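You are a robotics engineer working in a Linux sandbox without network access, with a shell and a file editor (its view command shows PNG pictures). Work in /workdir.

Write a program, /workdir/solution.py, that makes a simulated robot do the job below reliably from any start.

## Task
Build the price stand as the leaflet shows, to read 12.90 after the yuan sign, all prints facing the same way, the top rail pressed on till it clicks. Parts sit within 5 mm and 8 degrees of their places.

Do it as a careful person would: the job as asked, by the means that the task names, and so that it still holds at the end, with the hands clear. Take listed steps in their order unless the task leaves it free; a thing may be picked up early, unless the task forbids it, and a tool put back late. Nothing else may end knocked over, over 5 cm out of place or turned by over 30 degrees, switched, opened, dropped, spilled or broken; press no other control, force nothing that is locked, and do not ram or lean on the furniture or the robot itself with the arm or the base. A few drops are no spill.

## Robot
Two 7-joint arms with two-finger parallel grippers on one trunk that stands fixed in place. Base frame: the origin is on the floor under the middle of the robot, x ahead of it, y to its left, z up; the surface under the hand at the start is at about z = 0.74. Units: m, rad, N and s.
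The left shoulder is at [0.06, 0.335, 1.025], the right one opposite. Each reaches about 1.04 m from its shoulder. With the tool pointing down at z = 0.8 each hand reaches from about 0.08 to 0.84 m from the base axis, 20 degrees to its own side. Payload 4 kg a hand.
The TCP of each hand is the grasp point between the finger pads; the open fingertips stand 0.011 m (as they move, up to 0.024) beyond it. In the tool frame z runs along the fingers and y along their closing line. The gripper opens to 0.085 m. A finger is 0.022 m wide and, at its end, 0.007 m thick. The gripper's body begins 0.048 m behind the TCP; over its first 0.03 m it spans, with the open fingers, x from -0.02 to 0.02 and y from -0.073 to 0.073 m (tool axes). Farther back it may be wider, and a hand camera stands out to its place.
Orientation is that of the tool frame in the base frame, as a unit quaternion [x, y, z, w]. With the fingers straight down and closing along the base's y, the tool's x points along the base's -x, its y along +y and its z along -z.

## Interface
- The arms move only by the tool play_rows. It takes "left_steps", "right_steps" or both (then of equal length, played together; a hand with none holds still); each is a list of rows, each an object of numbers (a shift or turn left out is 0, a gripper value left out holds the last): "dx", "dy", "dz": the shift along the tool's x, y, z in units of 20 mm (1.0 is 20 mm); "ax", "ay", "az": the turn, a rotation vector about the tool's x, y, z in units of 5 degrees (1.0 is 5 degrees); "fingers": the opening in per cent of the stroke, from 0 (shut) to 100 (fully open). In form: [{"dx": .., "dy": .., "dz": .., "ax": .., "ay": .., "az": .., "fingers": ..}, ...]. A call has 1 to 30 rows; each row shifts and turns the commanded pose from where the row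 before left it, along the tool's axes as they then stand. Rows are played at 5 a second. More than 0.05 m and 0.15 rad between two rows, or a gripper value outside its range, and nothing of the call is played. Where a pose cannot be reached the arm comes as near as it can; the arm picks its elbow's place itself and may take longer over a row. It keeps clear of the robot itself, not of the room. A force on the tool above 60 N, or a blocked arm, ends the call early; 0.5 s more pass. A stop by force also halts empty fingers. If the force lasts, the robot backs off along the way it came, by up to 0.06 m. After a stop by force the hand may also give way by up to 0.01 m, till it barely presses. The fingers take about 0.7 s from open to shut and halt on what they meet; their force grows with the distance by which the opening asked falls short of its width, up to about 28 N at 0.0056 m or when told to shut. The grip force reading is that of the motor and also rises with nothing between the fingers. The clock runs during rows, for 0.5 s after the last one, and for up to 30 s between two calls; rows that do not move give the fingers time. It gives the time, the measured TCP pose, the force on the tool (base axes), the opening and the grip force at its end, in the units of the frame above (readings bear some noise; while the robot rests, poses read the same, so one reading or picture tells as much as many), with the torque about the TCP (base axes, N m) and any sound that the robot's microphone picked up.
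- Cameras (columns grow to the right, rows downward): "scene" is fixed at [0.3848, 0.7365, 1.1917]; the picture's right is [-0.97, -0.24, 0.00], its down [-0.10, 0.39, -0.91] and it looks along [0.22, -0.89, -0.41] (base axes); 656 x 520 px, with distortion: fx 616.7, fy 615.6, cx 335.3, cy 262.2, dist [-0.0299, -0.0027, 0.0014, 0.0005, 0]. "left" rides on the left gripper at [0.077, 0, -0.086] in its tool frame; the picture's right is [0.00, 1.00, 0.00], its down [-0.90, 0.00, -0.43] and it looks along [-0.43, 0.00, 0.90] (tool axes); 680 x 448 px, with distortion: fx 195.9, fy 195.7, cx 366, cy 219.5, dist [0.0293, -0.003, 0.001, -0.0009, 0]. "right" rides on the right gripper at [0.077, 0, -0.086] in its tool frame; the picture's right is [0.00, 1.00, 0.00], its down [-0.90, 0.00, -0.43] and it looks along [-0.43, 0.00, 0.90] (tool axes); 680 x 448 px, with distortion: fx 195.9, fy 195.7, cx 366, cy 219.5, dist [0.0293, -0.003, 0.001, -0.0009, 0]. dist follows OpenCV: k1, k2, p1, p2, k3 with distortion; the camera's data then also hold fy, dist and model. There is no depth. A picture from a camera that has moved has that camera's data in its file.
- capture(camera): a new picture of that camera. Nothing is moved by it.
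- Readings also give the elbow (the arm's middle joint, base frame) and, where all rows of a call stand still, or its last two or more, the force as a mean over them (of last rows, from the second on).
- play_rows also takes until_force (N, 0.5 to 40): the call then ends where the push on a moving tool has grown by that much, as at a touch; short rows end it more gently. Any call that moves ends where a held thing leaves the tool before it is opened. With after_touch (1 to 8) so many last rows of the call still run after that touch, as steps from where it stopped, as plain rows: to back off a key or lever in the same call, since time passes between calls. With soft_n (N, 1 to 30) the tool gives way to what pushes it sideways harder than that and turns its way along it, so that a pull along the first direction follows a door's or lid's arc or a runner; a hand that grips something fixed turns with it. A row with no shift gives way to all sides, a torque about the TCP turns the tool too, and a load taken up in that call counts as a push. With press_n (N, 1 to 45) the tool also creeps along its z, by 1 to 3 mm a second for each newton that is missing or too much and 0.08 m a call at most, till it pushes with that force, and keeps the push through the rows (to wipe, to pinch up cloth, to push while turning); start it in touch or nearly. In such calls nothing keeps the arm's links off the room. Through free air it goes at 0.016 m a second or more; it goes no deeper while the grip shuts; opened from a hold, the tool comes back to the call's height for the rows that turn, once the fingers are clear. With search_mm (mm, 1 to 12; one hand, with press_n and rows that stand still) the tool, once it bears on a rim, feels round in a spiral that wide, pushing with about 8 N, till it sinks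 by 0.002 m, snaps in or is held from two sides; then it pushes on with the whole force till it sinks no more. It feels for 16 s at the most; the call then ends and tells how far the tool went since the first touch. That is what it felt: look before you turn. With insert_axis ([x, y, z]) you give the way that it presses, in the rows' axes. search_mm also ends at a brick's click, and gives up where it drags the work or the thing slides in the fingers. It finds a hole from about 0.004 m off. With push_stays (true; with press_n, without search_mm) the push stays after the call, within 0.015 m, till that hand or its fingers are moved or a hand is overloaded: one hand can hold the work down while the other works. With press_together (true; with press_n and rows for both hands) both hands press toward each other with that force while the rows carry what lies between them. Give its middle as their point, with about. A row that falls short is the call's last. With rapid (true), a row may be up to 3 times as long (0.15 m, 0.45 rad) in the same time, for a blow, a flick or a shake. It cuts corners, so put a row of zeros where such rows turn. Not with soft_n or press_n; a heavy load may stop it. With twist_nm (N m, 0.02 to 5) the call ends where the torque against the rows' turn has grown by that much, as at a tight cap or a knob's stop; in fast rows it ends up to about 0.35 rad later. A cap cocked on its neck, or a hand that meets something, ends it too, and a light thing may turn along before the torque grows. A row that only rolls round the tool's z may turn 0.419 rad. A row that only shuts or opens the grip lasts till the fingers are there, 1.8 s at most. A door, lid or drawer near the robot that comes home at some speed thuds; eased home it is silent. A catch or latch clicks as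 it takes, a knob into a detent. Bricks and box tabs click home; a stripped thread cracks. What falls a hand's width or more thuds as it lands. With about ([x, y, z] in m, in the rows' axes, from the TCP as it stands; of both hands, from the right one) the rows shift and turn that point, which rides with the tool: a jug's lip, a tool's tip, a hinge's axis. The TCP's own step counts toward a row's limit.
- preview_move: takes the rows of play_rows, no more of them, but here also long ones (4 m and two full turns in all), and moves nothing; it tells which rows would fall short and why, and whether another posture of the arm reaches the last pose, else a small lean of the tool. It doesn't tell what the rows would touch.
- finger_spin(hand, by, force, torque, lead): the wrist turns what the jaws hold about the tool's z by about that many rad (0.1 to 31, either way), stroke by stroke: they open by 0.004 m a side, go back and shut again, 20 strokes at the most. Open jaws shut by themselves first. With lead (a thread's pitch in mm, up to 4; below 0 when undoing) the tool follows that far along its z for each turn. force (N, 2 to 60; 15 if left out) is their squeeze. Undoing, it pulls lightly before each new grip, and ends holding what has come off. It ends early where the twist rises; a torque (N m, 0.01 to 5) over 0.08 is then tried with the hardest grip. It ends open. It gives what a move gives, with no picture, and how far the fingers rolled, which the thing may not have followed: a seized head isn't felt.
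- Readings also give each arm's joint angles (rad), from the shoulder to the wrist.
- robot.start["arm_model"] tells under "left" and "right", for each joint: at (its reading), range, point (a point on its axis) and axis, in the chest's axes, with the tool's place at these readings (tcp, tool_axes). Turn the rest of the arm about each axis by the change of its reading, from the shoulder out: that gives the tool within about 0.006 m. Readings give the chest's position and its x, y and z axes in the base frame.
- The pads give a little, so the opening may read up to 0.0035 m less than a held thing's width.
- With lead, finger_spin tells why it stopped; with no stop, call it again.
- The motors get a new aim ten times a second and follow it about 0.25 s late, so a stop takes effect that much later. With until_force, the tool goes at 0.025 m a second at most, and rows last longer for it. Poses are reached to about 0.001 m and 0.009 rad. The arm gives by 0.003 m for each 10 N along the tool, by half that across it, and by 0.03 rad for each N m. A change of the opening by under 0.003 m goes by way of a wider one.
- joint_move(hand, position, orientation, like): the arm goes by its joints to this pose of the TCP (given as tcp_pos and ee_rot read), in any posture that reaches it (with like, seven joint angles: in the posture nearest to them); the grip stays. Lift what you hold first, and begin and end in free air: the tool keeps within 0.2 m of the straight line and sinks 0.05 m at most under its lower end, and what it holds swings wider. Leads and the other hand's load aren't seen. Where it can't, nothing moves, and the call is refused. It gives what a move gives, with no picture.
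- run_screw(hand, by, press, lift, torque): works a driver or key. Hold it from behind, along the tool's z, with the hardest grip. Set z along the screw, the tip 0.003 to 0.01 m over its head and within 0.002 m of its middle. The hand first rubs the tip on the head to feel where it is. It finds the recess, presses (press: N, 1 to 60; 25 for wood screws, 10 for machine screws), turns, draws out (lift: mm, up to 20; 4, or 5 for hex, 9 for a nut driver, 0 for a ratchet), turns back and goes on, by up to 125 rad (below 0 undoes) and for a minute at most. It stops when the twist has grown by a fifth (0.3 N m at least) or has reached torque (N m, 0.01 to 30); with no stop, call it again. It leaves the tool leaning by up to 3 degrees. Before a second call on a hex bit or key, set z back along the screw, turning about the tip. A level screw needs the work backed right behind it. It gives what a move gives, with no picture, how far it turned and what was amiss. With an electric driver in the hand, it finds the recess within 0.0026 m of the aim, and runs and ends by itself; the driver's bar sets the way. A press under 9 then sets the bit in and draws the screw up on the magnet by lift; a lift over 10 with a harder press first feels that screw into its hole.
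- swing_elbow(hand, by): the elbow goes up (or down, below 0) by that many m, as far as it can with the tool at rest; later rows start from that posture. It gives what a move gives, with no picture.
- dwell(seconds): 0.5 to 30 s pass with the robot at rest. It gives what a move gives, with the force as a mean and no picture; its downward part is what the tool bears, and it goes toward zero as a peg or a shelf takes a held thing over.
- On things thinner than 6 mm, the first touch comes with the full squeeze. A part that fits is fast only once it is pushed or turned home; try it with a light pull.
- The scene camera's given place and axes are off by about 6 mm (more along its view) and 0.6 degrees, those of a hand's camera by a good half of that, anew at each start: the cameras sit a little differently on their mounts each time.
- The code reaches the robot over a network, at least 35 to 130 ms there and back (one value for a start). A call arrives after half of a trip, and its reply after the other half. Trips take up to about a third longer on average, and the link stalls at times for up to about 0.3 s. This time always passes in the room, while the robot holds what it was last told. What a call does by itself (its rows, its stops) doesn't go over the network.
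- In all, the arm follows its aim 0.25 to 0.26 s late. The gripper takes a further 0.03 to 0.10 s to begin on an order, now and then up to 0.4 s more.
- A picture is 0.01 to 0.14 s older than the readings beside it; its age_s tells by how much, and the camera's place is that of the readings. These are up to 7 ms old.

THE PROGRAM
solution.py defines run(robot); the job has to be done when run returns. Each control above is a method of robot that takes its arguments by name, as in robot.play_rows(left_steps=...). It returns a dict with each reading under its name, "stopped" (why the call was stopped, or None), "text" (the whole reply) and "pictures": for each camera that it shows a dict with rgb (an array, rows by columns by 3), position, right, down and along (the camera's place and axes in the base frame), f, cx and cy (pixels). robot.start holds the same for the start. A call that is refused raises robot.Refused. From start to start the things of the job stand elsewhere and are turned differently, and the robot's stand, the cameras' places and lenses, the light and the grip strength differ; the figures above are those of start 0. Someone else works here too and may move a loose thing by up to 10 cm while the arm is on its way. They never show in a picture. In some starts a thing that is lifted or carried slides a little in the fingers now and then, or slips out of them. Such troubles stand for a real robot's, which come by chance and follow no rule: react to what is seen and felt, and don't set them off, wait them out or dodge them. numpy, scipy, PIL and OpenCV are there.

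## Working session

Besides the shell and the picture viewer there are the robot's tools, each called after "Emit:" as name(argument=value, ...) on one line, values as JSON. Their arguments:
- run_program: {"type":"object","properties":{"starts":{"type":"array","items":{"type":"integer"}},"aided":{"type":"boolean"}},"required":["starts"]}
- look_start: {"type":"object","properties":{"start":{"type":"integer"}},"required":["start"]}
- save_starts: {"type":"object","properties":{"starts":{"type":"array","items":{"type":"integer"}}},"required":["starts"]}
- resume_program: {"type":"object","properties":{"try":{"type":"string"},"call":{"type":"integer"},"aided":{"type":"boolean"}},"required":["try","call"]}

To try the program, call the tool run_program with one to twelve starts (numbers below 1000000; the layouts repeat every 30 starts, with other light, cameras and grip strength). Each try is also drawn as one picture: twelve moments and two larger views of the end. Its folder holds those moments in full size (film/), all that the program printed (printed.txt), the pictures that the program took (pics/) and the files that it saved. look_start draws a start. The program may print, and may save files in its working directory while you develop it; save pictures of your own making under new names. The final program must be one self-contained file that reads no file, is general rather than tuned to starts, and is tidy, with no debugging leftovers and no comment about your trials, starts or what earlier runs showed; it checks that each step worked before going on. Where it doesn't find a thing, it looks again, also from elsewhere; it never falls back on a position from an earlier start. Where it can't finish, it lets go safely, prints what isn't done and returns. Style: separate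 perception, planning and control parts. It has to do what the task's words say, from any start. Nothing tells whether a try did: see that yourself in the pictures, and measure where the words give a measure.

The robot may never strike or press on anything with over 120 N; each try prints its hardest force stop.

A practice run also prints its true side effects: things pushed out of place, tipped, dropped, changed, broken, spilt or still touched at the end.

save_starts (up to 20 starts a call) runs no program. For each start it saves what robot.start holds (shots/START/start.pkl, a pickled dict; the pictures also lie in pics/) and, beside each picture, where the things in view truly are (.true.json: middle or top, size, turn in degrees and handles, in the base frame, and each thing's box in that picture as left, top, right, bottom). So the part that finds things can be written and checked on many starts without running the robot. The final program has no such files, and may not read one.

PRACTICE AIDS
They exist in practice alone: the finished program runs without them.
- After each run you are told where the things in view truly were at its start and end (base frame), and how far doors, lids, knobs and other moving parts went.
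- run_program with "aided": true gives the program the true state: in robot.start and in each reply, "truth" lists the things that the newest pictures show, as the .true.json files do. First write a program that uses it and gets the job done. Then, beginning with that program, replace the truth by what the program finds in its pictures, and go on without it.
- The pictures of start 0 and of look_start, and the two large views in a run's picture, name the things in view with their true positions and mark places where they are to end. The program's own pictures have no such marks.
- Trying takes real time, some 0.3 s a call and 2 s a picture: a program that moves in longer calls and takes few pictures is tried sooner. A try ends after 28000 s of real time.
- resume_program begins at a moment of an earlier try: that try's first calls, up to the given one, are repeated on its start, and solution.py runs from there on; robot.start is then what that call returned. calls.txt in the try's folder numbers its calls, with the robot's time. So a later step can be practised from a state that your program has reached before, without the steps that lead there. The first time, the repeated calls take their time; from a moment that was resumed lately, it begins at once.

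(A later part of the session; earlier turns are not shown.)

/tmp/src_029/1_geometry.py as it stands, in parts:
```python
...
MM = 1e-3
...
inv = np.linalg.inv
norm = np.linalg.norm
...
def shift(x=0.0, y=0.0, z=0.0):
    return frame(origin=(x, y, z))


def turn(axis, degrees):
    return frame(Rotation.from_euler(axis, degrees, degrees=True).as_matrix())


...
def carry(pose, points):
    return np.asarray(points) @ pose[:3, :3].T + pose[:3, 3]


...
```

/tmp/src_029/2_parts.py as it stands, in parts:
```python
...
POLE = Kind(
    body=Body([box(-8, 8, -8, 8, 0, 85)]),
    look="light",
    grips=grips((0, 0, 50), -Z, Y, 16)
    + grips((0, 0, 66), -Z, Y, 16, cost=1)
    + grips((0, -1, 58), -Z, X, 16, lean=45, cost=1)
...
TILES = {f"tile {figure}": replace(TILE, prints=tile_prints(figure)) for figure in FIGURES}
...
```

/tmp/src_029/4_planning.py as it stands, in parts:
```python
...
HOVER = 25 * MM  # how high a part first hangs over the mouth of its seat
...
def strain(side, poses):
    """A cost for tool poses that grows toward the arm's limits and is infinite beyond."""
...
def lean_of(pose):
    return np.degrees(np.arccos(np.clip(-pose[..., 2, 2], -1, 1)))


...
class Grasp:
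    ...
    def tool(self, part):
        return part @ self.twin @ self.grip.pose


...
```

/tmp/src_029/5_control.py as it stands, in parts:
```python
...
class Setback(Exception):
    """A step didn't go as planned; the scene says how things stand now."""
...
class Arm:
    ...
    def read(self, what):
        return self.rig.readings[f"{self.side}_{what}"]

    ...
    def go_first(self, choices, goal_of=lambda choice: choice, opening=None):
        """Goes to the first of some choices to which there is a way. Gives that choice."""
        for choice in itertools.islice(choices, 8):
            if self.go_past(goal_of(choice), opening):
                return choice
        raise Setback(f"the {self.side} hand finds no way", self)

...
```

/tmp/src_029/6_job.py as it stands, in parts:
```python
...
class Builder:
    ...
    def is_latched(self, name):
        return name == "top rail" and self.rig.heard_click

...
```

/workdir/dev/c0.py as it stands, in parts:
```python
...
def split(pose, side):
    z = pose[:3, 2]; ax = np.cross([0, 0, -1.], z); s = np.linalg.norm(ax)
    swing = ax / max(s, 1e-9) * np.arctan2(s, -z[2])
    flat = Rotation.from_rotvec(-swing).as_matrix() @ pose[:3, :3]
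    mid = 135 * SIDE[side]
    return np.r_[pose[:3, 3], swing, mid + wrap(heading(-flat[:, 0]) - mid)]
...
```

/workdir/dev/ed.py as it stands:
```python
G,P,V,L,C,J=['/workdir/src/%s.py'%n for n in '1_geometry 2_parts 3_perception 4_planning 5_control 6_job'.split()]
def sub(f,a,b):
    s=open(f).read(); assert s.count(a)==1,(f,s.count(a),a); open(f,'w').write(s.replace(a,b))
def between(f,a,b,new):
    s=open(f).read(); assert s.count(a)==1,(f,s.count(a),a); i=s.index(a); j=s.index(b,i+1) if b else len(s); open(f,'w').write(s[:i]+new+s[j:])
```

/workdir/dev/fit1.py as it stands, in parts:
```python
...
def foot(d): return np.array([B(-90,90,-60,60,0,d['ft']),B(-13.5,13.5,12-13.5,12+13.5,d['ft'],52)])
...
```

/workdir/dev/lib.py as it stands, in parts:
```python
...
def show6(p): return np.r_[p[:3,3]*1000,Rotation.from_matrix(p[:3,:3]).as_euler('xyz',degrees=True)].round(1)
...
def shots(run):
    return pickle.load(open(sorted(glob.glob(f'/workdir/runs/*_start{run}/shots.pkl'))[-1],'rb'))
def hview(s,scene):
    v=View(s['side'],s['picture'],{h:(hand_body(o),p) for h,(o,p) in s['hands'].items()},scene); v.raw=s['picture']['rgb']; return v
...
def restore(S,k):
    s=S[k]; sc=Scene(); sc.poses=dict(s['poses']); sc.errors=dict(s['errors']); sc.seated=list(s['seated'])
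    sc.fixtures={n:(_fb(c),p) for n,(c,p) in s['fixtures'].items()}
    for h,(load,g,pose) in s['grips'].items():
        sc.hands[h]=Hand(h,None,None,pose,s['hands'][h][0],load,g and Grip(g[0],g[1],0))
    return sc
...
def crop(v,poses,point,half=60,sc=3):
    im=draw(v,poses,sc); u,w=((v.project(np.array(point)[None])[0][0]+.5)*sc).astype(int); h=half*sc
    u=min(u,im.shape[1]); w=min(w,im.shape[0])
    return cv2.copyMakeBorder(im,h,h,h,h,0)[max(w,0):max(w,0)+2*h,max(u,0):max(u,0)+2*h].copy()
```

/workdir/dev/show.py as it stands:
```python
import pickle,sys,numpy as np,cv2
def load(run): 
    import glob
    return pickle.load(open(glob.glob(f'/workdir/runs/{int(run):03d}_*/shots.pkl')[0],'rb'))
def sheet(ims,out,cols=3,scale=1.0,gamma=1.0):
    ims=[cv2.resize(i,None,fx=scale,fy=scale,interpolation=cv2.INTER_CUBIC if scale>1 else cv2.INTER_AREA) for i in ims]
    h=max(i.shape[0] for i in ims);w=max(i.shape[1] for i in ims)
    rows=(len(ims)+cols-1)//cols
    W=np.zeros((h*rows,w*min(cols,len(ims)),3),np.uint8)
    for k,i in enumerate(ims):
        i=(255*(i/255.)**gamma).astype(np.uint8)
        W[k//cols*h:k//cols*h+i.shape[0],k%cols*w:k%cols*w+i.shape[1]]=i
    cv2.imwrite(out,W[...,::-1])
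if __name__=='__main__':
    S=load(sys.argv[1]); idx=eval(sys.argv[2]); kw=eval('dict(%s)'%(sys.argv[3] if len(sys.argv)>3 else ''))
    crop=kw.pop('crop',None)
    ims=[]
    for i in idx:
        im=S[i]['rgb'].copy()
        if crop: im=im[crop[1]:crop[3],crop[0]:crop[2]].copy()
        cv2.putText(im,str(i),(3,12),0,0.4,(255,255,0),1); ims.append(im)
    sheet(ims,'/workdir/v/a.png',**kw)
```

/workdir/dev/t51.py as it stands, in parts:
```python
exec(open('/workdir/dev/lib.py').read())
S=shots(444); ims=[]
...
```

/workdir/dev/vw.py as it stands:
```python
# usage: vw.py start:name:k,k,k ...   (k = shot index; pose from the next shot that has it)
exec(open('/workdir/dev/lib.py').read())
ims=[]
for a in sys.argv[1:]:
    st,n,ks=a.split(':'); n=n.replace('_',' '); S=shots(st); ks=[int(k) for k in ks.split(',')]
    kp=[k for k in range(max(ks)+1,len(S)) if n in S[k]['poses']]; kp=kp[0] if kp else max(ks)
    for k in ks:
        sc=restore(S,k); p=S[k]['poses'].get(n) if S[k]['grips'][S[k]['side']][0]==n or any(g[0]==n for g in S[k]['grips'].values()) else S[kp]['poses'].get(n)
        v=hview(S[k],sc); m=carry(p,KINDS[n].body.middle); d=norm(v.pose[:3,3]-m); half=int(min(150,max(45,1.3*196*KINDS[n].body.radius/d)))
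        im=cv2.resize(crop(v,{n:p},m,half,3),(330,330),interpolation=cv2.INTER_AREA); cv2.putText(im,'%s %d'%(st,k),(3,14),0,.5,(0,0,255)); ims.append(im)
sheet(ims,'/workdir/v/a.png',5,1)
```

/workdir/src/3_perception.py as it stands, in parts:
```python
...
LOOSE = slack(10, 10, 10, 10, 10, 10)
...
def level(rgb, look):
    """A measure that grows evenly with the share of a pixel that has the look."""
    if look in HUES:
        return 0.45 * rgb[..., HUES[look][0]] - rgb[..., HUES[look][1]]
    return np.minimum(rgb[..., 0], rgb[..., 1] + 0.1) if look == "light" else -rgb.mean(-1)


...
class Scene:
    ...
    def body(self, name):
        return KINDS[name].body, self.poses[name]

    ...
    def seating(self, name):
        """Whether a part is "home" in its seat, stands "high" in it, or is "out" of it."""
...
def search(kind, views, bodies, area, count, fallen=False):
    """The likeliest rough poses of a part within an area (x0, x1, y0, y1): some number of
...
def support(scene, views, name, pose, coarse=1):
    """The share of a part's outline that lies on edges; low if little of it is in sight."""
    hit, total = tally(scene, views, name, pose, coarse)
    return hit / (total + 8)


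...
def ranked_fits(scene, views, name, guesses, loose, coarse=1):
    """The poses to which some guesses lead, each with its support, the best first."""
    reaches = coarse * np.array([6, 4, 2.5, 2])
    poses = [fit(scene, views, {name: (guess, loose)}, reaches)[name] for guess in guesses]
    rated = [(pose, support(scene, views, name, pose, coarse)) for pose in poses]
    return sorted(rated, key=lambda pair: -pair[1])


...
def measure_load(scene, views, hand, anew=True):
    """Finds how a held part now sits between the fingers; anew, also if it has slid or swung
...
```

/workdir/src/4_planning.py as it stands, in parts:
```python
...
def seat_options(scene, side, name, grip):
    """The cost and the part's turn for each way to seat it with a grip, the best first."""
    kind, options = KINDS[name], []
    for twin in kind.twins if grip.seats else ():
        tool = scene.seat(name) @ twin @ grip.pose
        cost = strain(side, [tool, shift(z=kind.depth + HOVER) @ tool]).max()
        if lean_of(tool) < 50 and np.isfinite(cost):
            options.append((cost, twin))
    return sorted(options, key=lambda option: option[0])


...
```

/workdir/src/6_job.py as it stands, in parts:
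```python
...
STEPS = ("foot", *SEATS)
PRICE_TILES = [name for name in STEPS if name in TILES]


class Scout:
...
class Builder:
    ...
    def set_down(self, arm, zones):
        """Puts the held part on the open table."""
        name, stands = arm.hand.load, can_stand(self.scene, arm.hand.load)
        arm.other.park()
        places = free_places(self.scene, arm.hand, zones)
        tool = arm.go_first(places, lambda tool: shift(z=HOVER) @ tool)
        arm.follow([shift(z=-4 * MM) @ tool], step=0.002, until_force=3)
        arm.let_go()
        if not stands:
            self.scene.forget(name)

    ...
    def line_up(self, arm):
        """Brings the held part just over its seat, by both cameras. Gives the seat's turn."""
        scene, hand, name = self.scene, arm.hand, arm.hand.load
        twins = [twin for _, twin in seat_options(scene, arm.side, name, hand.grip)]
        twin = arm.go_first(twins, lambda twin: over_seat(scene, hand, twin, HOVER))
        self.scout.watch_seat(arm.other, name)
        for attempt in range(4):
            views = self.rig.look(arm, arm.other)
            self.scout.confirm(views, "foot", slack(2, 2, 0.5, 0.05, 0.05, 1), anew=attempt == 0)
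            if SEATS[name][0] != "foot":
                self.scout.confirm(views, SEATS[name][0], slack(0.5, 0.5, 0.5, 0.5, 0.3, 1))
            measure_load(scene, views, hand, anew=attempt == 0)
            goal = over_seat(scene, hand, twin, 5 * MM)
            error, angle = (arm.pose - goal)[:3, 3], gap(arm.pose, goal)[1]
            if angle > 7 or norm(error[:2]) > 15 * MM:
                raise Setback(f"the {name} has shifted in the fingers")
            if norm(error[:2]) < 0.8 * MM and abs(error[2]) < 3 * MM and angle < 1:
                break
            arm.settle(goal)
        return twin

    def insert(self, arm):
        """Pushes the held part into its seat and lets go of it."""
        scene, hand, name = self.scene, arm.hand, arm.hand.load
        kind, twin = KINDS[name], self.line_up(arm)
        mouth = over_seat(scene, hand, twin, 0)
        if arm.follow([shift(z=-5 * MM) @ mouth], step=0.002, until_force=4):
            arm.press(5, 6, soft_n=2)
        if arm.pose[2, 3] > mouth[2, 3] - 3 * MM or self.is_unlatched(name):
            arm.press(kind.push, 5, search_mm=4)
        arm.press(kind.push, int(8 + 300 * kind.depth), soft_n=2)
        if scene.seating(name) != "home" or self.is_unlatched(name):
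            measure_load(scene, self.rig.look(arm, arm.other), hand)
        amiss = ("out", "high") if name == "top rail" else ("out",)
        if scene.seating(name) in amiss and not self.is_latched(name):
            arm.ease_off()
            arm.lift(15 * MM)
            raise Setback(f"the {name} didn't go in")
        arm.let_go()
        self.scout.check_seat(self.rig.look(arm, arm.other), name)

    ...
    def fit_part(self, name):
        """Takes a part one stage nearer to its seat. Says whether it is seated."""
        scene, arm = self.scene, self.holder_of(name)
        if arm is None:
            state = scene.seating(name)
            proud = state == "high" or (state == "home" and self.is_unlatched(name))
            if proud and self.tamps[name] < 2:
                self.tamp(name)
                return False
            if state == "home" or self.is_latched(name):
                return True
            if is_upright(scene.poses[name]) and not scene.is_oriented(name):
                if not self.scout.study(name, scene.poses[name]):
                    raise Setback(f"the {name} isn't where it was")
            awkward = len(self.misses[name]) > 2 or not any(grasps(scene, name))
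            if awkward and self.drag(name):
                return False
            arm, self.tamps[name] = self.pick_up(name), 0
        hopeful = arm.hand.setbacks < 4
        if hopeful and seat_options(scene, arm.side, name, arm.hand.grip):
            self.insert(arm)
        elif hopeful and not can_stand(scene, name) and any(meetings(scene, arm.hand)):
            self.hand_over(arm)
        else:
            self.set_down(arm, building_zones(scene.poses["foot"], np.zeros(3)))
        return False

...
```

```bash
cd /workdir && cp /tmp/src_029/3_perception.py src/ && cat > dev/t53.py <<'EOF'
import re,glob,numpy as np,collections
R=collections.defaultdict(list)
for d in sorted(glob.glob('/workdir/runs/02[0-9]_start*')):
    name=None; p0=None; last=None; srch=False
    for l in open(d+'/log.txt'):
        m=re.search(r'load (.*?) \[',l)
        if m: name=m[1]
        m=re.search(r"\. play_ \w+ \{(.*?)\} \[(.*?)\]",l)
        if m:
            p=np.array(m[2].split(),float)
            if "until_force': 4}" in l and name: p0=p; last=None; srch=False
            elif 'press_n' in m[1] and p0 is not None and "'press_n': 2}" not in l: last=p; srch|='search' in m[1]
        end='check_seat' in l or 'SETBACK' in l
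        if end and last is not None:
            res=l.split()[-1] if 'check_seat' in l else l.split('SETBACK')[1].strip()[-14:]
            dr=np.linalg.norm((last-p0)[:2]); R[name.split()[0],res].append(round(dr,1))
            if dr>3.5: print(d[-12:],name,res,round(dr,1),srch,round(p0[2]-last[2],1))
        if end or 'close_on' in l: p0=last=None
        if 'close_on' in l: name=None
for k,v in sorted(R.items()): print(k,len(v),np.percentile(v,[50,90,100]).round(1))
EOF
python3 dev/t53.py; sed -n 150,284p src/2_parts.py
```

```text
020_start303 top rail -179.9 3.5 True 2.4
021_start338 cassette e didn't go in 3.8 True 28.2
021_start338 cassette -0.6 4.2 True 28.0


FACE_UP = turn("x", -90)


@dataclass(frozen=True, eq=False)
class Kind:
    body: Body
    look: str
    grips: list
    prints: tuple = ()
    twins: tuple = (EYE,)  # turns that leave the part the same
    floors: tuple = (RACK,)  # on which it may stand at first
    bevel: float = 0.5 * MM
    depth: float = 0.0  # how far it goes into its seat
    push: float = 5.0  # the force that seats it
    waist: float = None  # the height of the middle of its bulk, if not that of the whole
    trust: float = 0.0  # that it keeps its left and right, where the print hardly tells
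    rests: tuple = (EYE, FACE_UP, turn("y", 90))  # how it may be turned after a fall


def turned_over(height):
    """No turn, and the half turns round each axis through the point at some height."""
    return (EYE, *(about(height * Z, turn(axis, 180)) for axis in "zyx"))


FOOT_SLOT = [[(-60, -42), (60, -42)]]
FOOT_SOCKET = [[(-5, 12), (-5, 7), (5, 7), (5, 17), (-5, 17), (-5, 12), (5, 12)]]

FOOT = Kind(
    body=Body(
        [
            box(-90, 90, -60, 60, 0, 18),
            box(-14, 14, -2, 26, 18, 52),
            box(-66, 66, -48.5, -35.5, 18, 26),
        ]
    ),
    look="dark",
    grips=[
        grip
        for closing, lean in itertools.product((X, Y), (0, 15, -15, 30, -30))
        for grip in grips((0, 12, 23 + abs(lean) / 6), -Z, closing, 28, lean, abs(lean) / 30)
    ],
    prints=(
        Print(shift(z=24 * MM) @ FACE_UP, (-55, 55, -58, -20), FOOT_SLOT, 10, "dark", 0.1),
        Print(shift(z=52 * MM) @ FACE_UP, (-12, 12.1, 0, 24.1), FOOT_SOCKET, 5, "dark", 0.2),
    ),
    floors=(TABLE,),
    bevel=2.7 * MM,
    trust=1.0,
)
PLATE = Kind(
    body=Body([box(-60, 60, -2, 2, 0, 36)]),
    look="light",
    grips=[grip for x in (0, -25, 25) for grip in grips((x, 0, 15), -Z, Y, 4, cost=abs(x) / 25)]
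    + pinches((-60, 60, -2, 2, 0, 36), (Y, Z)),
    prints=(Print(shift(y=-2 * MM), (-54, 54, 10, 28), [[(-47, 18), (-24, 18)]], 16, "red", 0.3),),
    depth=8 * MM,
)
POLE = Kind(
    body=Body([box(-8, 8, -8, 8, 0, 85)]),
    look="light",
    grips=grips((0, 0, 50), -Z, Y, 16)
    + grips((0, 0, 66), -Z, Y, 16, cost=1)
    + grips((0, -1, 58), -Z, X, 16, lean=45, cost=1)
    + pinches((-8, 8, -8, 8, 0, 85), (X,)),
    twins=tuple(end @ turn("z", 90 * k) for end in turned_over(42.5 * MM)[::2] for k in range(4)),
    depth=34 * MM,
    push=10.0,
    rests=(EYE, FACE_UP),
)
CASSETTE = Kind(
    body=cassette_body(),
    look="red",
    grips=grips((0, 5.2, 46), -Z, Y, 3.7)
    + grips((0, -9, 42), -Z, X, 50, lean=15, cost=1)
    + grips((0, -8, 45), -Z, X, 50, lean=25, cost=1.5)
    + grips((0, 1.5, 52), Y, X, 50, seats=False)
    + pinches((-12.5, 12.5, -12.5, 12.5, 0, 29), (X, Y))
    + pinches((-55, 55, -6.3, 7, 29, 78.5), (Z,), cost=1),
    prints=(
        Print(
            shift(y=-5 * MM),
            (-90, 90, 42, 74),
            [[(x, 36), (x, 80)] for x in (-60, -20, 20, 60)],
            pen=10,
            look="light",
            contrast=0.1,
        ),
    ),
    floors=(RACK + MM,),
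    depth=28.5 * MM,
    push=10.0,
    waist=54 * MM,
)
RAIL = Kind(
    body=Body([box(-112, 112, -10, 10, 0, 11.5), box(-19, 19, -5.5, 5.5, 11.5, 24)]),
    look="red",
    grips=grips((0, 0, 2), -Z, Y, 20)
    + grips((0, 1, 17), -Z, X, 38, lean=25, cost=1)
    + grips((0, 1, 20), -Z, X, 38, lean=45, cost=1.5)
    + pinches((-70, 70, -10, 10, 0, 11.5), (Y, Z)),
    twins=(EYE, turn("z", 180)),
    floors=(TABLE, RACK),
    depth=7.5 * MM,
    push=15.0,
    waist=5.75 * MM,
)
STAR = Kind(
    body=star_body(),
    look="vivid",
    grips=grips((0, 0, 44), -Z, Y, 4)
    + pinches((-15, 15, -2, 2, 0, 16), (X,))
    + pinches((-38, 38, -2, 2, 0, 70), (Y,), cost=0.5),
    prints=(Print(shift(y=-2 * MM), (-48, 49, 12, 76), [arc(0, 46, 31, 19)], 12, "red", 0.6),),
    depth=12 * MM,
    waist=46 * MM,
    rests=(FACE_UP, *(turn("y", roll) for roll in (0, 47, 110, 165, 180))),
)
TILE = Kind(
    body=Body([box(-18, 18, -2.5, 2.5, 0, 62)]),
    look="yellow",
    grips=grips((0, 0, 45), -Z, Y, 5)
    + grips((-2, 0, 48), -Z, Y, 5, lean=20, cost=0.5)
    + grips((2, 0, 48), -Z, Y, 5, lean=-20, cost=0.5)
    + pinches((-18, 18, -2.5, 2.5, 0, 62), (X, Y, Z)),
    depth=42 * MM,
)

PRICE = ("yuan", "1", "2", "9", "0")
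TILES = {f"tile {figure}": replace(TILE, prints=tile_prints(figure)) for figure in FIGURES}
TILES["tile 0"] = replace(TILES["tile 0"], trust=2.5)
KINDS = {"foot": FOOT, "name plate": PLATE, "pole": POLE, "cassette": CASSETTE}
KINDS |= {"top rail": RAIL, "star": STAR, **TILES}
Traceback (most recent call last):
  File "/workdir/dev/t53.py", line 5, in <module>
    for l in open(d+'/log.txt'):
             ~~~~^^^^^^^^^^^^^^
FileNotFoundError: [Errno 2] No such file or directory: '/workdir/runs/026_start436/log.txt'
```

```bash
cd /workdir && python3 - <<'EOF'
t=open('dev/t53.py').read()
t=t.replace("glob.glob('/workdir/runs/02[0-9]_start*')","glob.glob('/workdir/runs/02[0-57-9]_start*')")
t=t.replace("""if "until_force': 4}" in l and name""","""if "until_force': 4}" in l and name and p0 is None""")
t=t.replace("res=l.split()[-1] if","res=re.search(r'home|high|out|$',l)[0] if")
open('dev/t53.py','w').write(t)
EOF
python3 dev/t53.py; grep -n -A14 "insert  " runs/029_start442/log.txt | sed -n '/cassette/,$p' | cut -c1-190 | head -60
```

```text
020_start303 top rail high 3.5 True 2.4
021_start338 cassette e didn't go in 3.8 True 28.2
021_start338 cassette home 4.2 True 28.0
027_start420 top rail home 5.4 True 4.4
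027_start434 top rail home 3.8 True 5.7
028_start425 top rail home 6.4 True 4.9
028_start434 top rail l didn't go in 6.9 True 4.6
028_start436 tile 0 0 didn't go in 4.5 True 2.4
029_start444 pole high 8.7 False 34.0
029_start466 top rail home 3.9 True 4.6
('cassette', "e didn't go in") 3 [1.  3.2 3.8]
('cassette', 'home') 57 [0.9 1.6 4.2]
('name', 'home') 48 [0.4 0.7 2.4]
('name', 'out') 1 [0.6 0.6 0.6]
('pole', '') 1 [3.1 3.1 3.1]
('pole', 'high') 1 [8.7 8.7 8.7]
('pole', 'home') 59 [0.6 1.3 2.1]
('star', 'home') 40 [0.6 1.2 1.4]
('star', "r didn't go in") 4 [0.8 1.1 1.2]
('tile', '') 1 [0.5 0.5 0.5]
('tile', "0 didn't go in") 2 [3.4 4.3 4.5]
('tile', 'home') 230 [0.9 1.6 2.3]
('top', 'high') 9 [1.7 2.2 3.5]
('top', 'home') 53 [1.5 3.  6.4]
('top', "l didn't go in") 5 [2.5 5.2 6.9]
('top', 'out') 4 [1.6 2.1 2.3]
71- 134.8  do_step  cassette
72- 134.8    take_hold  cassette
73- 136.8      go right [ 361. -194.  933.   30.    0.  150.] j67 [49. -1.] ey -0.3586
74- 141.6      go left [744. 260. 858.   0.  -0.  90.] j67 [81. 77.] ey 0.3307
75- 141.6      confirm cassette [24] sup 0.86 moved (-0.2 -0.8 0.1|-0.3 0.0 -0.2) 
--
80: 151.5    insert  left
81- 155.5      go left [472.  25. 937.  -1.   0. 162.] j67 [ 65. -21.] ey 0.2124
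82- 155.5      confirm foot [25, 26] sup 0.81 moved (0.2 0.3 0.0|-0.0 -0.0 0.0) 
83- 155.5      confirm pole [25, 26] sup 0.46 moved (-0.1 -0.0 -0.0|0.0 -0.0 0.1) 
84- 155.5      load cassette [25, 26] sup 0.12 slid (0.0 0.0 0.0|0.0 0.0 0.0)  off seat (1.5 1.5 54.5|0.4 -0.0 -0.0)
85- 167.3      . play_ left {'until_force': 8} [470.4  23.3 916.8] 0.002 [-0.4, 0.2, 0.1]  []
86- 171.7      confirm foot [27, 28] sup 0.77 moved (-0.0 -0.2 0.1|-0.0 -0.0 -0.0) 
87- 171.7      confirm pole [27, 28] sup 0.49 moved (-0.1 -0.0 -0.0|0.0 -0.0 0.0) 
88- 171.7      load cassette [27, 28] sup 0.11 slid (0.0 0.0 0.0|0.0 0.0 0.0)  off seat (0.9 -0.4 33.2|0.0 -0.4 0.4)
89- 173.8      . play_ left {'until_force': 4} [472.2  25.1 907.7] 0.002 [0.9, 0.3, -1.0]  []
90- 177.7      . play_ left {'press_n': 10.0} [472.5  25.6 868.3] 0.002 [-0.7, 1.4, 10.6]  []
91- 177.7      load cassette [29, 30] sup 0.07 slid (0.0 0.0 0.0|0.0 0.0 0.0)  off seat (0.4 1.1 -15.6|-0.3 0.1 -0.3)
92- 188.6      . play_ left {'press_n': 2} [471.4  26.4 868.5] 0.002 [0.5, 0.5, -0.5]  []
93- 189.6      SETBACK the cassette didn't go in
94: 191.2    insert  left
95- 193.7      go left [471.  25. 937.  -1.   0. 162.] j67 [ 65. -21.] ey 0.2144
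96- 193.7      confirm foot [31, 32] sup 0.78 moved (0.2 0.3 -0.0|-0.0 -0.0 -0.0) 
97- 193.7      confirm pole [31, 32] sup 0.46 moved (0.1 0.0 -0.0|0.0 0.0 0.1) 
98- 193.7      load cassette [31, 32] sup 0.09 slid (0.0 0.0 0.0|0.0 0.0 0.0)  off seat (-0.4 0.3 53.5|0.3 0.1 -0.4)
99- 205.7      . play_ left {'until_force': 8} [471.1  24.8 917.3] 0.0015 [0.2, 0.7, -0.1]  []
100- 206.8      confirm foot [33, 34] sup 0.78 moved (-0.2 -0.3 0.1|-0.0 -0.0 0.0) 
101- 206.8      confirm pole [33, 34] sup 0.45 moved (-0.0 -0.0 -0.1|0.0 0.0 0.0) 
102- 206.8      load cassette [33, 34] sup 0.07 slid (0.0 0.0 0.0|0.0 0.0 0.0)  off seat (0.6 0.4 33.9|-0.1 -0.2 0.2)
103- 209.1      . play_ left {'until_force': 4} [471.7  25.2 907.4] 0.0015 [0.2, 0.2, -0.2]  []
104- 212.9      . play_ left {'press_n': 10.0} [471.5  26.2 868.5] 0.0015 [-1.9, 2.3, 8.7]  []
105- 212.9      load cassette [35, 36] sup 0.07 slid (0.0 0.0 0.0|0.0 0.0 0.0)  off seat (-0.3 1.8 -15.4|0.1 -0.2 -0.4)
106- 225.4      . play_ left {'press_n': 2} [470.6  26.4 868.6] 0.0015 [0.1, 0.5, 0.7]  []
107- 226.5      SETBACK the cassette didn't go in
108: 228.1    insert  left
109- 230.6      go left [472.  25. 937.  -1.   0. 163.] j67 [ 65. -22.] ey 0.2129
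110- 230.6      confirm foot [37, 38] sup 0.81 moved (0.1 0.2 -0.0|-0.0 -0.0 0.0) 
111- 230.6      confirm pole [37, 38] sup 0.39 moved (0.1 0.0 -0.0|0.0 0.1 0.1) 
112- 230.6      load cassette [37, 38] sup 0.22 slid (0.0 0.0 0.0|0.0 0.0 0.0)  off seat (0.2 -0.4 53.5|0.3 -0.1 0.1)
113- 243.2      . play_ left {'until_force': 8} [472.3  25.1 917.1] 0.0012 [0.8, 0.7, 0.0]  []
114- 243.2      SETBACK the cassette left the fingers
115- 244.8    find_again  cassette
116- 246.6      go left [439. 164. 908.   0.   0. 180.] j67 [ 52. -25.] ey 0.2677
117- 246.6      NO WAY left [371. -89. 908.   0.   0. 150.]
118- 252.9      go right [ 360. -370. 1000.   -0.   -0.  -90.] j67 [65. 97.] ey -0.3445
119- 254.9      . play_ left {} [396.2   7.4 908.8] 0.0003 [-0.2, 1.2, -0.3]  ['stopped in row 6 (left hand): the held thing left the tool; the commanded pose is now the measured one']
120- 254.9      go FAILED left (371.1 -89.1 907.9|180.0 0.0 -30.0) at (396.2 7.4 908.8|-180.0 -0.1 -18.5) [0.67, 0.517, -0.134, 1.649, 0.08, 0.979, -0.51]
121- 256.4      go left [371. -89. 908.   0.   0. 150.] j67 [ 62. -29.] ey 0.154
122- 256.4      NO WAY right [343. -48. 911. -13.  -8. -60.]
--
147: 338.9    insert  left
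148- 348.8      go left [465.   4. 933.  23.  -7.  73.] j67 [84. 47.] ey 0.1343
149- 359.6      go right [ 500. -183.  853.   42.   -0.   -0.] j67 [  54. -133.] ey -0.381
150- 359.6      confirm foot [50, 51] sup 0.76 moved (-0.1 0.6 -0.0|-0.0 0.0 -0.1) 
151- 359.6      confirm pole [50, 51] sup 0.58 moved (0.0 -0.1 0.0|0.1 0.0 -0.1) 
152- 359.6      load cassette [50, 51] sup 0.86 slid (0.1 -1.7 1.2|-1.0 0.1 -0.4)  off seat (-0.4 -1.8 54.7|-1.6 0.0 -0.4)
153- 365.2      . play_ left {'until_force': 8} [464.8   5.1 911.4] 0.0503 [0.8, -0.2, -0.2]  []
154- 365.2      confirm foot [52, 53] sup 0.77 moved (-0.0 -0.1 0.0|-0.0 -0.0 0.2) 
155- 365.2      confirm pole [52, 53] sup 0.65 moved (-0.0 -0.0 0.0|0.0 0.0 -0.0) 
156- 365.2      load cassette [52, 53] sup 0.82 slid (0.1 -0.7 0.3|-0.8 -0.0 0.0)  off seat (-0.2 -0.4 33.8|-0.5 -0.2 0.0)
```

```bash
cd /workdir && sed -n 75,80p runs/029_start442/log.txt | cut -c1-190; python3 dev/vw.py 442:cassette:24,25,26,27,28,29,30,31,32,38
```

```text
 141.6      confirm cassette [24] sup 0.86 moved (-0.2 -0.8 0.1|-0.3 0.0 -0.2) 
 141.6      close_on left cassette grasp(left w4 o24 (0.0 5.2 70.3|180.0 0.0 0.0))
 142.9        . play_ left {'until_force': 8} [743.9 260.8 845.8] 0.024 [0.0, 0.4, -0.3]  []
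 148.9        . play_ left {'until_force': 5} [743.8 259.7 816.7] 0.024 [0.6, 0.8, -0.3]  []
 150.1        . play_ left {} [743.3 259.9 816.9] 0.0036 [-0.5, 0.5, 0.0]  []
 151.5    insert  left
```

View /workdir/v/a.png

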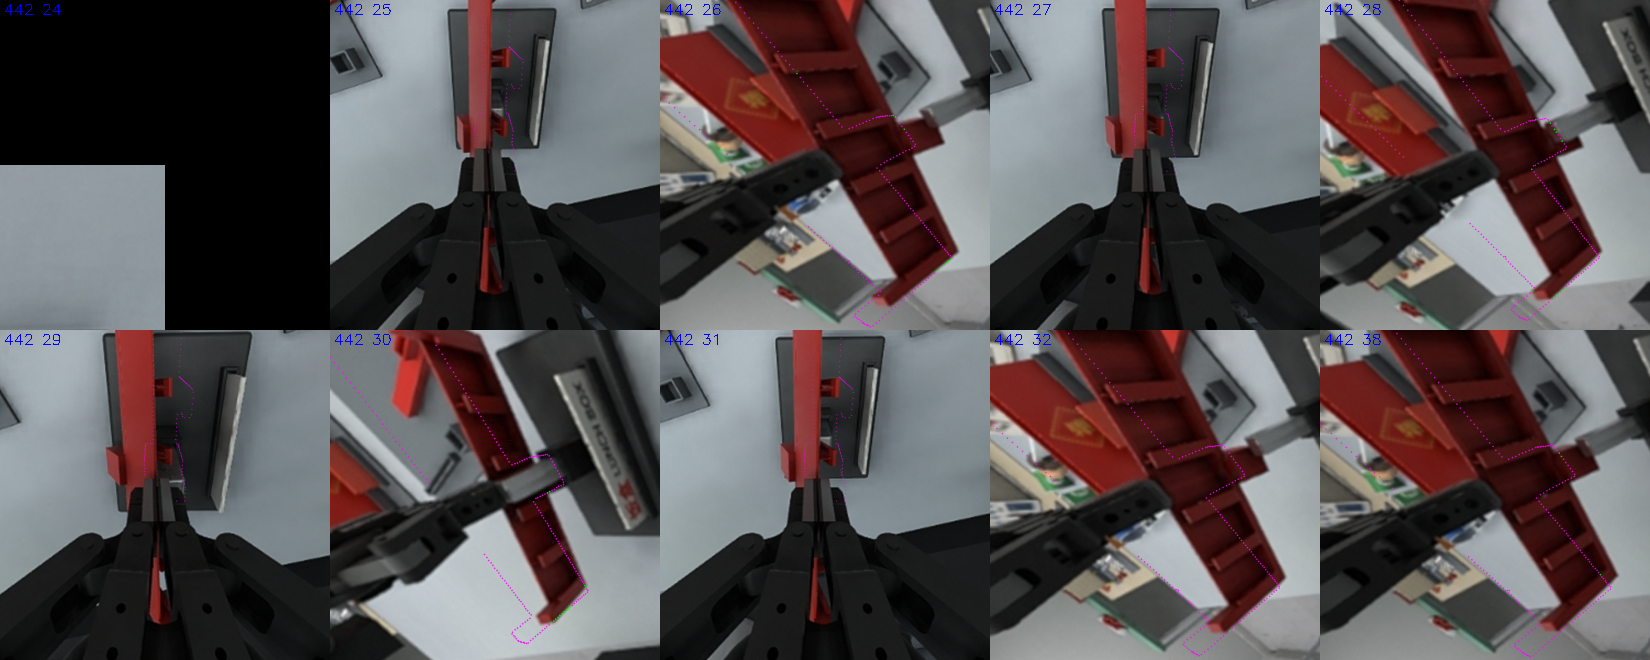

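```bash
cd /workdir && sed -n '232,343p' src/3_perception.py; sed -n '/^def free_places/,/^def pull/p' src/4_planning.py; cat > dev/t54.py <<'EOF'
import re,glob,numpy as np,collections
R=collections.defaultdict(list)
for d in sorted(glob.glob('/workdir/runs/02[0-57-9]_start*')):
    for m in re.finditer(r'load (.*?) \[(.*?)\] sup (\S+)(.*)',open(d+'/log.txt').read()):
        R[m[1].split()[0]].append(float(m[3]))
        if float(m[3])<.42: print(d[-12:],m[0][:120])
for k,v in R.items(): print(k,len(v),np.percentile(v,[0,2,10,50]).round(2))
EOF
python3 dev/t54.py
```

```text
class ColourField:
    """How well the views agree that something with a look is at a point."""

    def __init__(self, look, views, bodies):
        self.layers = [(view, view.evidence(look), view.screen(look, bodies)) for view in views]

    def __call__(self, points):
        total = seen = 0.0
        for view, evidence, screen in self.layers:
            pixels, depth, inside = view.project(points)
            inside &= depth < sample(screen, pixels)
            total, seen = total + inside * sample(evidence, pixels), seen + inside
        return total / np.maximum(seen + 0.1, 1.6)


def probes(kind, rest, rng, count=56):
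    """A part laid on the origin, points that then show its look, and points in free air."""
    body = kind.body
    corners = carry(rest, body.corners.reshape(-1, 3))
    low, high = corners.min(0), corners.max(0)
    laid = shift(*-(low + high)[:2] / 2, -low[2]) @ rest
    half = (high - low) / 2 + [14 * MM, 14 * MM, 0]
    points = rng.uniform(-half * [1, 1, 0], half * [1, 1, 2], (10000, 3))
    if kind.look == "light":
        points[:, 2] = (high - low)[2] - 0.5 * MM
    away = body.distance(carry(inv(laid), points))
    beside = np.isinf(first_hit(body.planes_at(laid), 10 * Z, points - 10 * Z))
    air = beside & (away > 4 * MM) & (away < 14 * MM)
    return laid, points[away < 0][:count], points[air][:count]


def search(kind, views, bodies, area, count, fallen=False):
    """The likeliest rough poses of a part within an area (x0, x1, y0, y1): some number of
    them, and the best for each way in which it may rest."""
    rng = np.random.default_rng(0)
    field = ColourField(kind.look, views, bodies)
    leniency = 2 if fallen and kind.look == "light" else 6
    spots = footholds(kind, bodies, area, fallen, rng)
    found = []
    for number, rest in enumerate(kind.rests if fallen else [EYE]):
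        laid, solid, air = probes(kind, rest, rng)
        points = np.r_[solid, air]

        def rate(states):
            turns = Rotation.from_euler("xyz", states[:, 3:]).as_matrix()
            values = field(points @ turns.transpose(0, 2, 1) + states[:, None, :3])
            inside, outside = np.hsplit(values, [len(solid)])
            tilt = norm(states[:, 3:5], axis=1)
            return (inside**2).mean(1) - (outside**leniency).mean(1) - 0.3 * tilt

        states = seed_states(field, solid, spots, rng)
        size = norm(solid[:, :2], axis=1).max()
        steps = slack(10, 10, 3 * fallen, 8 * fallen, 8 * fallen, 0.55 / max(size, 0.02))
        states, scores = climb(rate, states, steps, size, 3 * count + 12, rng)
        for state, score in zip(states[scores > 0.1], scores[scores > 0.1]):
            pose = frame(Rotation.from_euler("xyz", state[3:]).as_matrix(), state[:3])
            found.append((score, number, pose @ laid))
    found.sort(key=lambda entry: -entry[0])
    poses = np.array([pose for _, _, pose in found]).reshape(-1, 4, 4)
    firsts = np.unique([number for _, number, _ in found], return_index=True)[1]
    return list(poses[sorted({*firsts, *apart(footprints(kind.body, poses), 0.015, count)})])


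def footprints(body, poses):
    """For poses of a body, numbers that are alike where it fills about the same room."""
    axes = poses[:, :3, :3] * (body.high - body.low) / 2
    extents = axes @ axes.transpose(0, 2, 1) / body.radius / 2
    return np.c_[(poses @ shift(*body.middle))[:, :3, 3], extents.reshape(-1, 9)]


def footholds(kind, bodies, area, fallen, rng, count=60000):
    """Random places in an area, each at a height on which a part may rest there."""
    spots = np.c_[rng.uniform(area[::2], area[1::2], (count, 2)), rng.choice(kind.floors, count)]
    if fallen:
        nearby = spots + rng.normal(0, 0.02, spots.shape)
        spots[:, 2] = Relief([entry for entry in bodies if entry[0] is not BLOT], margin=0).under(nearby)
    return spots


def seed_states(field, solid, spots, rng, count=2000):
    """Random places and headings that put some point of the part on its colour."""
    anchors = solid[rng.integers(len(solid), size=len(spots))]
    values = field((spots + anchors * Z).reshape(-1, 100, 3)).ravel() ** 4 + 1e-9
    picks = rng.choice(len(spots), count, p=values / values.sum())
    angles = np.c_[np.zeros((count, 2)), rng.uniform(-np.pi, np.pi, count)]
    places = spots[picks] - Rotation.from_rotvec(angles).apply(anchors[picks] * (X + Y))
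    return np.c_[places, angles]


def climb(rate, states, steps, size, count, rng, brood=24):
    """Improves the best few states that lie apart by ever smaller random steps."""
    states = states[np.argsort(-rate(states))]
    turns = size / 3 * np.c_[np.cos(2 * states[:, 5]), np.sin(2 * states[:, 5])]
    states = states[apart(np.c_[states[:, :2], turns], 0.015, count)]
    for scale in np.geomspace(1, 0.12, 12):
        moves = rng.normal(size=(len(states), brood, 6)) * steps * scale
        moves[:, 0] = 0
        trials = states[:, None] + moves
        trials[..., 2] = np.maximum(trials[..., 2], TABLE)
        scores = rate(trials.reshape(-1, 6)).reshape(len(states), brood)
        states = trials[np.arange(len(states)), scores.argmax(1)]
    return states, scores.max(1)


def apart(points, distance, count):
    """The numbers of the first points that keep a distance from each other."""
    free, kept = np.ones(len(points), bool), []
    while free.any() and len(kept) < count:
        kept.append(free.argmax())
        free &= norm(points - points[kept[-1]], axis=1) > distance
def free_places(scene, hand, zones):
    """Yields poses at which a hand puts its load on the open table, the handiest first."""
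    kind, stands = KINDS[hand.load], can_stand(scene, hand.load)
    spots = itertools.product(np.arange(0.33, 0.7, 0.02), np.arange(-0.4, 0.45, 0.02))
    shifts = np.array([shift(*spot) for spot in spots])
    laid, costs = map(np.array, zip(*laying_poses(scene, hand)))
    tools, costs = (shifts[:, None] @ laid).reshape(-1, 4, 4), np.tile(costs, len(shifts))
    places = tools @ inv(hand.grip.pose)
    costs += strain(hand.side, tools) + 2 * norm((tools - hand.pose)[:, :3, 3], axis=1)
    costs += 5 * norm(places[:, :2, 3] - (0.47, 0.25 * SIDE[hand.side]), axis=1)
    others = scene.bodies(but=[hand.load]) + [*zones, other_hand_at_rest(scene, hand)]
    covered = spread(kind.body.points, 40) @ places[:, :3, :3].transpose(0, 2, 1)
    for margin, price in ((0.02, np.inf), (0.035, 2), (0.05, 1)):
        heights = Relief(others, margin=margin).under(covered + places[:, None, :3, 3])
        costs[heights.max(1) > TABLE + MM] += price
    for k in np.argsort(costs)[: np.isfinite(costs).sum()]:
        poses = [tools[k], places[k] @ kind.grips[0].pose][: 1 + stands]
        if are_apart([(hand_body(0.06), pose) for pose in poses], others, 0.02):
            yield tools[k]
020_start303 load top rail [132, 133] sup 0.34 slid (0.0 0.0 0.0|0.0 0.0 0.0) ERR [25.8 74.6  0.2] 0.0 off seat (0.9 1.0 33.3|-0.0 0.
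020_start303 load top rail [134, 135] sup 0.39 slid (-0.0 -0.2 1.8|0.4 -0.4 -0.2) ERR [26.5 75.   0.8] -0.2 off seat (0.1 -0.5 14.0|0
020_start303 load top rail [138, 139] sup 0.37 slid (2.0 0.0 1.3|0.1 2.7 -0.1) ERR [25.9 72.3  1.2] 0.1 off seat (0.1 1.0 33.6|-0.1 -
020_start303 load top rail [142, 143] sup 0.41 slid (4.6 0.0 1.1|-0.3 4.9 -0.1) ERR [23.2 70.2  3.9] -0.2 off seat (1.6 2.2 5.2|0.3 1
020_start303 load top rail [144, 145] sup 0.38 slid (5.3 0.0 1.2|-0.2 4.7 -0.2) ERR [24.3 69.2  1.4] 0.2 off seat (0.7 -0.5 33.8|0.2 
020_start303 load top rail [150, 151] sup 0.41 slid (2.5 -0.1 1.5|-0.6 7.0 0.0) ERR [24.4 71.1  3.9] -0.4 off seat (-0.4 1.7 5.1|0.4 
020_start303 load top rail [152, 153] sup 0.38 slid (2.5 -0.1 1.6|-0.7 6.9 -0.0) ERR [24.6 71.6  1.4] -0.5 off seat (-0.1 0.3 33.8|-0
020_start303 load top rail [161, 162] sup 0.32 slid (0.0 0.0 0.0|0.0 0.0 0.0) ERR [27.  75.5  0.5] -0.0 off seat (-1.0 -0.7 33.1|0.1 
020_start303 load top rail [163, 164] sup 0.32 slid (0.0 0.0 0.0|0.0 0.0 0.0) ERR [25.8 76.4  0.3] -0.4 off seat (-0.1 0.7 12.8|0.1 0
020_start312 load star [94, 95] sup 0.32 slid (0.0 0.0 0.0|0.0 0.0 0.0) ERR [ 0.9 -0.6  0.2] 0.3 off seat (-1.1 -0.3 36.5|-1.6 -0.0 -
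024_start421 load pole [30, 31] sup 0.41 slid (0.0 0.0 -1.9|0.1 0.9 -0.0)  off seat (1.3 0.7 35.4|0.1 0.9 0.1)
029_start442 load cassette [25, 26] sup 0.12 slid (0.0 0.0 0.0|0.0 0.0 0.0)  off seat (1.5 1.5 54.5|0.4 -0.0 -0.0)
029_start442 load cassette [27, 28] sup 0.11 slid (0.0 0.0 0.0|0.0 0.0 0.0)  off seat (0.9 -0.4 33.2|0.0 -0.4 0.4)
029_start442 load cassette [29, 30] sup 0.07 slid (0.0 0.0 0.0|0.0 0.0 0.0)  off seat (0.4 1.1 -15.6|-0.3 0.1 -0.3)
029_start442 load cassette [31, 32] sup 0.09 slid (0.0 0.0 0.0|0.0 0.0 0.0)  off seat (-0.4 0.3 53.5|0.3 0.1 -0.4)
029_start442 load cassette [33, 34] sup 0.07 slid (0.0 0.0 0.0|0.0 0.0 0.0)  off seat (0.6 0.4 33.9|-0.1 -0.2 0.2)
029_start442 load cassette [35, 36] sup 0.07 slid (0.0 0.0 0.0|0.0 0.0 0.0)  off seat (-0.3 1.8 -15.4|0.1 -0.2 -0.4)
029_start442 load cassette [37, 38] sup 0.22 slid (0.0 0.0 0.0|0.0 0.0 0.0)  off seat (0.2 -0.4 53.5|0.3 -0.1 0.1)
name 136 [0.64 0.65 0.72 0.8 ]
pole 156 [0.41 0.54 0.6  0.71]
cassette 156 [0.07 0.09 0.72 0.81]
tile 631 [0.45 0.54 0.62 0.71]
top 217 [0.32 0.38 0.6  0.86]
star 136 [0.32 0.54 0.72 0.84]
```

```bash
cd /workdir && python3 - <<'EOF'
exec(open('/workdir/dev/ed.py').read())
sub(L,'''        cost = strain(side, [tool, shift(z=kind.depth + HOVER) @ tool]).max()
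        if lean_of(tool) < 50 and np.isfinite(cost):''','''        cost = strain(side, [tool, shift(z=kind.depth + HOVER) @ tool]).max()
        if name == "pole":
            cost += 2 * tool[0, 1] ** 2  # a swing between the pads is to show to the other hand
        if lean_of(tool) < 50 and np.isfinite(cost):''')
sub(J,'''            measure_load(scene, views, hand, anew=attempt == 0)
''','''            if measure_load(scene, views, hand, anew=attempt == 0) < 0.25:
                hand.setbacks = MOST_SETBACKS
                raise Setback(f"the {name} doesn't sit in the fingers as it did")
''')
sub(J,"hopeful = arm.hand.setbacks < 4","hopeful = arm.hand.setbacks < MOST_SETBACKS")
sub(J,'''if name in TILES]
''','''if name in TILES]
MOST_SETBACKS = 4  # after so many, a held part is put down and gripped afresh
''')
sub(J,"tool = arm.go_first(places, lambda tool: shift(z=HOVER) @ tool)","tool = arm.go_first(places, lambda tool: shift(z=2 * HOVER) @ tool)")
sub(J,'''        amiss = ("out", "high") if name == "top rail" else ("out",)
        if scene.seating(name) in amiss and not self.is_latched(name):''','''        amiss = ("out", "high") if name == "top rail" else ("out",)
        strayed = norm((arm.pose - mouth)[:2, 3]) > 6 * MM
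        if (strayed or scene.seating(name) in amiss) and not self.is_latched(name):''')
EOF
cat > dev/t55.py <<'EOF'
exec(open('/workdir/dev/lib.py').read())
S=shots(444); sc=restore(S,42); sc.poses.pop('pole',None)
V=[hview(S[k],sc) for k in (42,43,44)]; foot=sc.poses['foot']
gs=[]
for yaw in range(0,360,15):
  for tilt in (35,45,55):
    for d in (0,.01):
      R=turn('z',yaw)@turn('y',tilt); top=np.array([0,.012,.075])+d*R[:3,2]
      gs.append(foot@shift(*top)@R@shift(z=-.075))
fits=ranked_fits(sc,V,'pole',gs,LOOSE)
for p,s in fits[:3]: print('%.2f'%s,show6(inv(foot)@p))
p=fits[0][0]; pickle.dump(p,open('dev/pole444.pkl','wb'))
W=[hview(S[k],sc) for k in (39,40,41)]
print(support(sc,W,'pole',p))
ims=[cv2.resize(crop(v,{'pole':p},carry(p,POLE.body.middle),80,3),(330,330)) for v in V+W]
for v in V+W:
    v.raw=np.repeat((np.clip(level(v.rgb,'light'),0,1)*10).astype(np.uint8)[...,None]*25,3,2); ims.append(cv2.resize(crop(v,{},carry(p,POLE.body.middle),80,3),(330,330)))
sheet(ims,'/workdir/v/a.png',6,1)
EOF
OMP_NUM_THREADS=1 python3 dev/t55.py
```

```text
0.45 [  6.  -28.8  12.7   5.6  31.7 103.3]
0.45 [ -1.3 -35.7  18.3   9.7  36.7  99.6]
0.44 [  5.8 -28.8  12.9   4.1  31.9  99.8]
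0.29451910594267705
```

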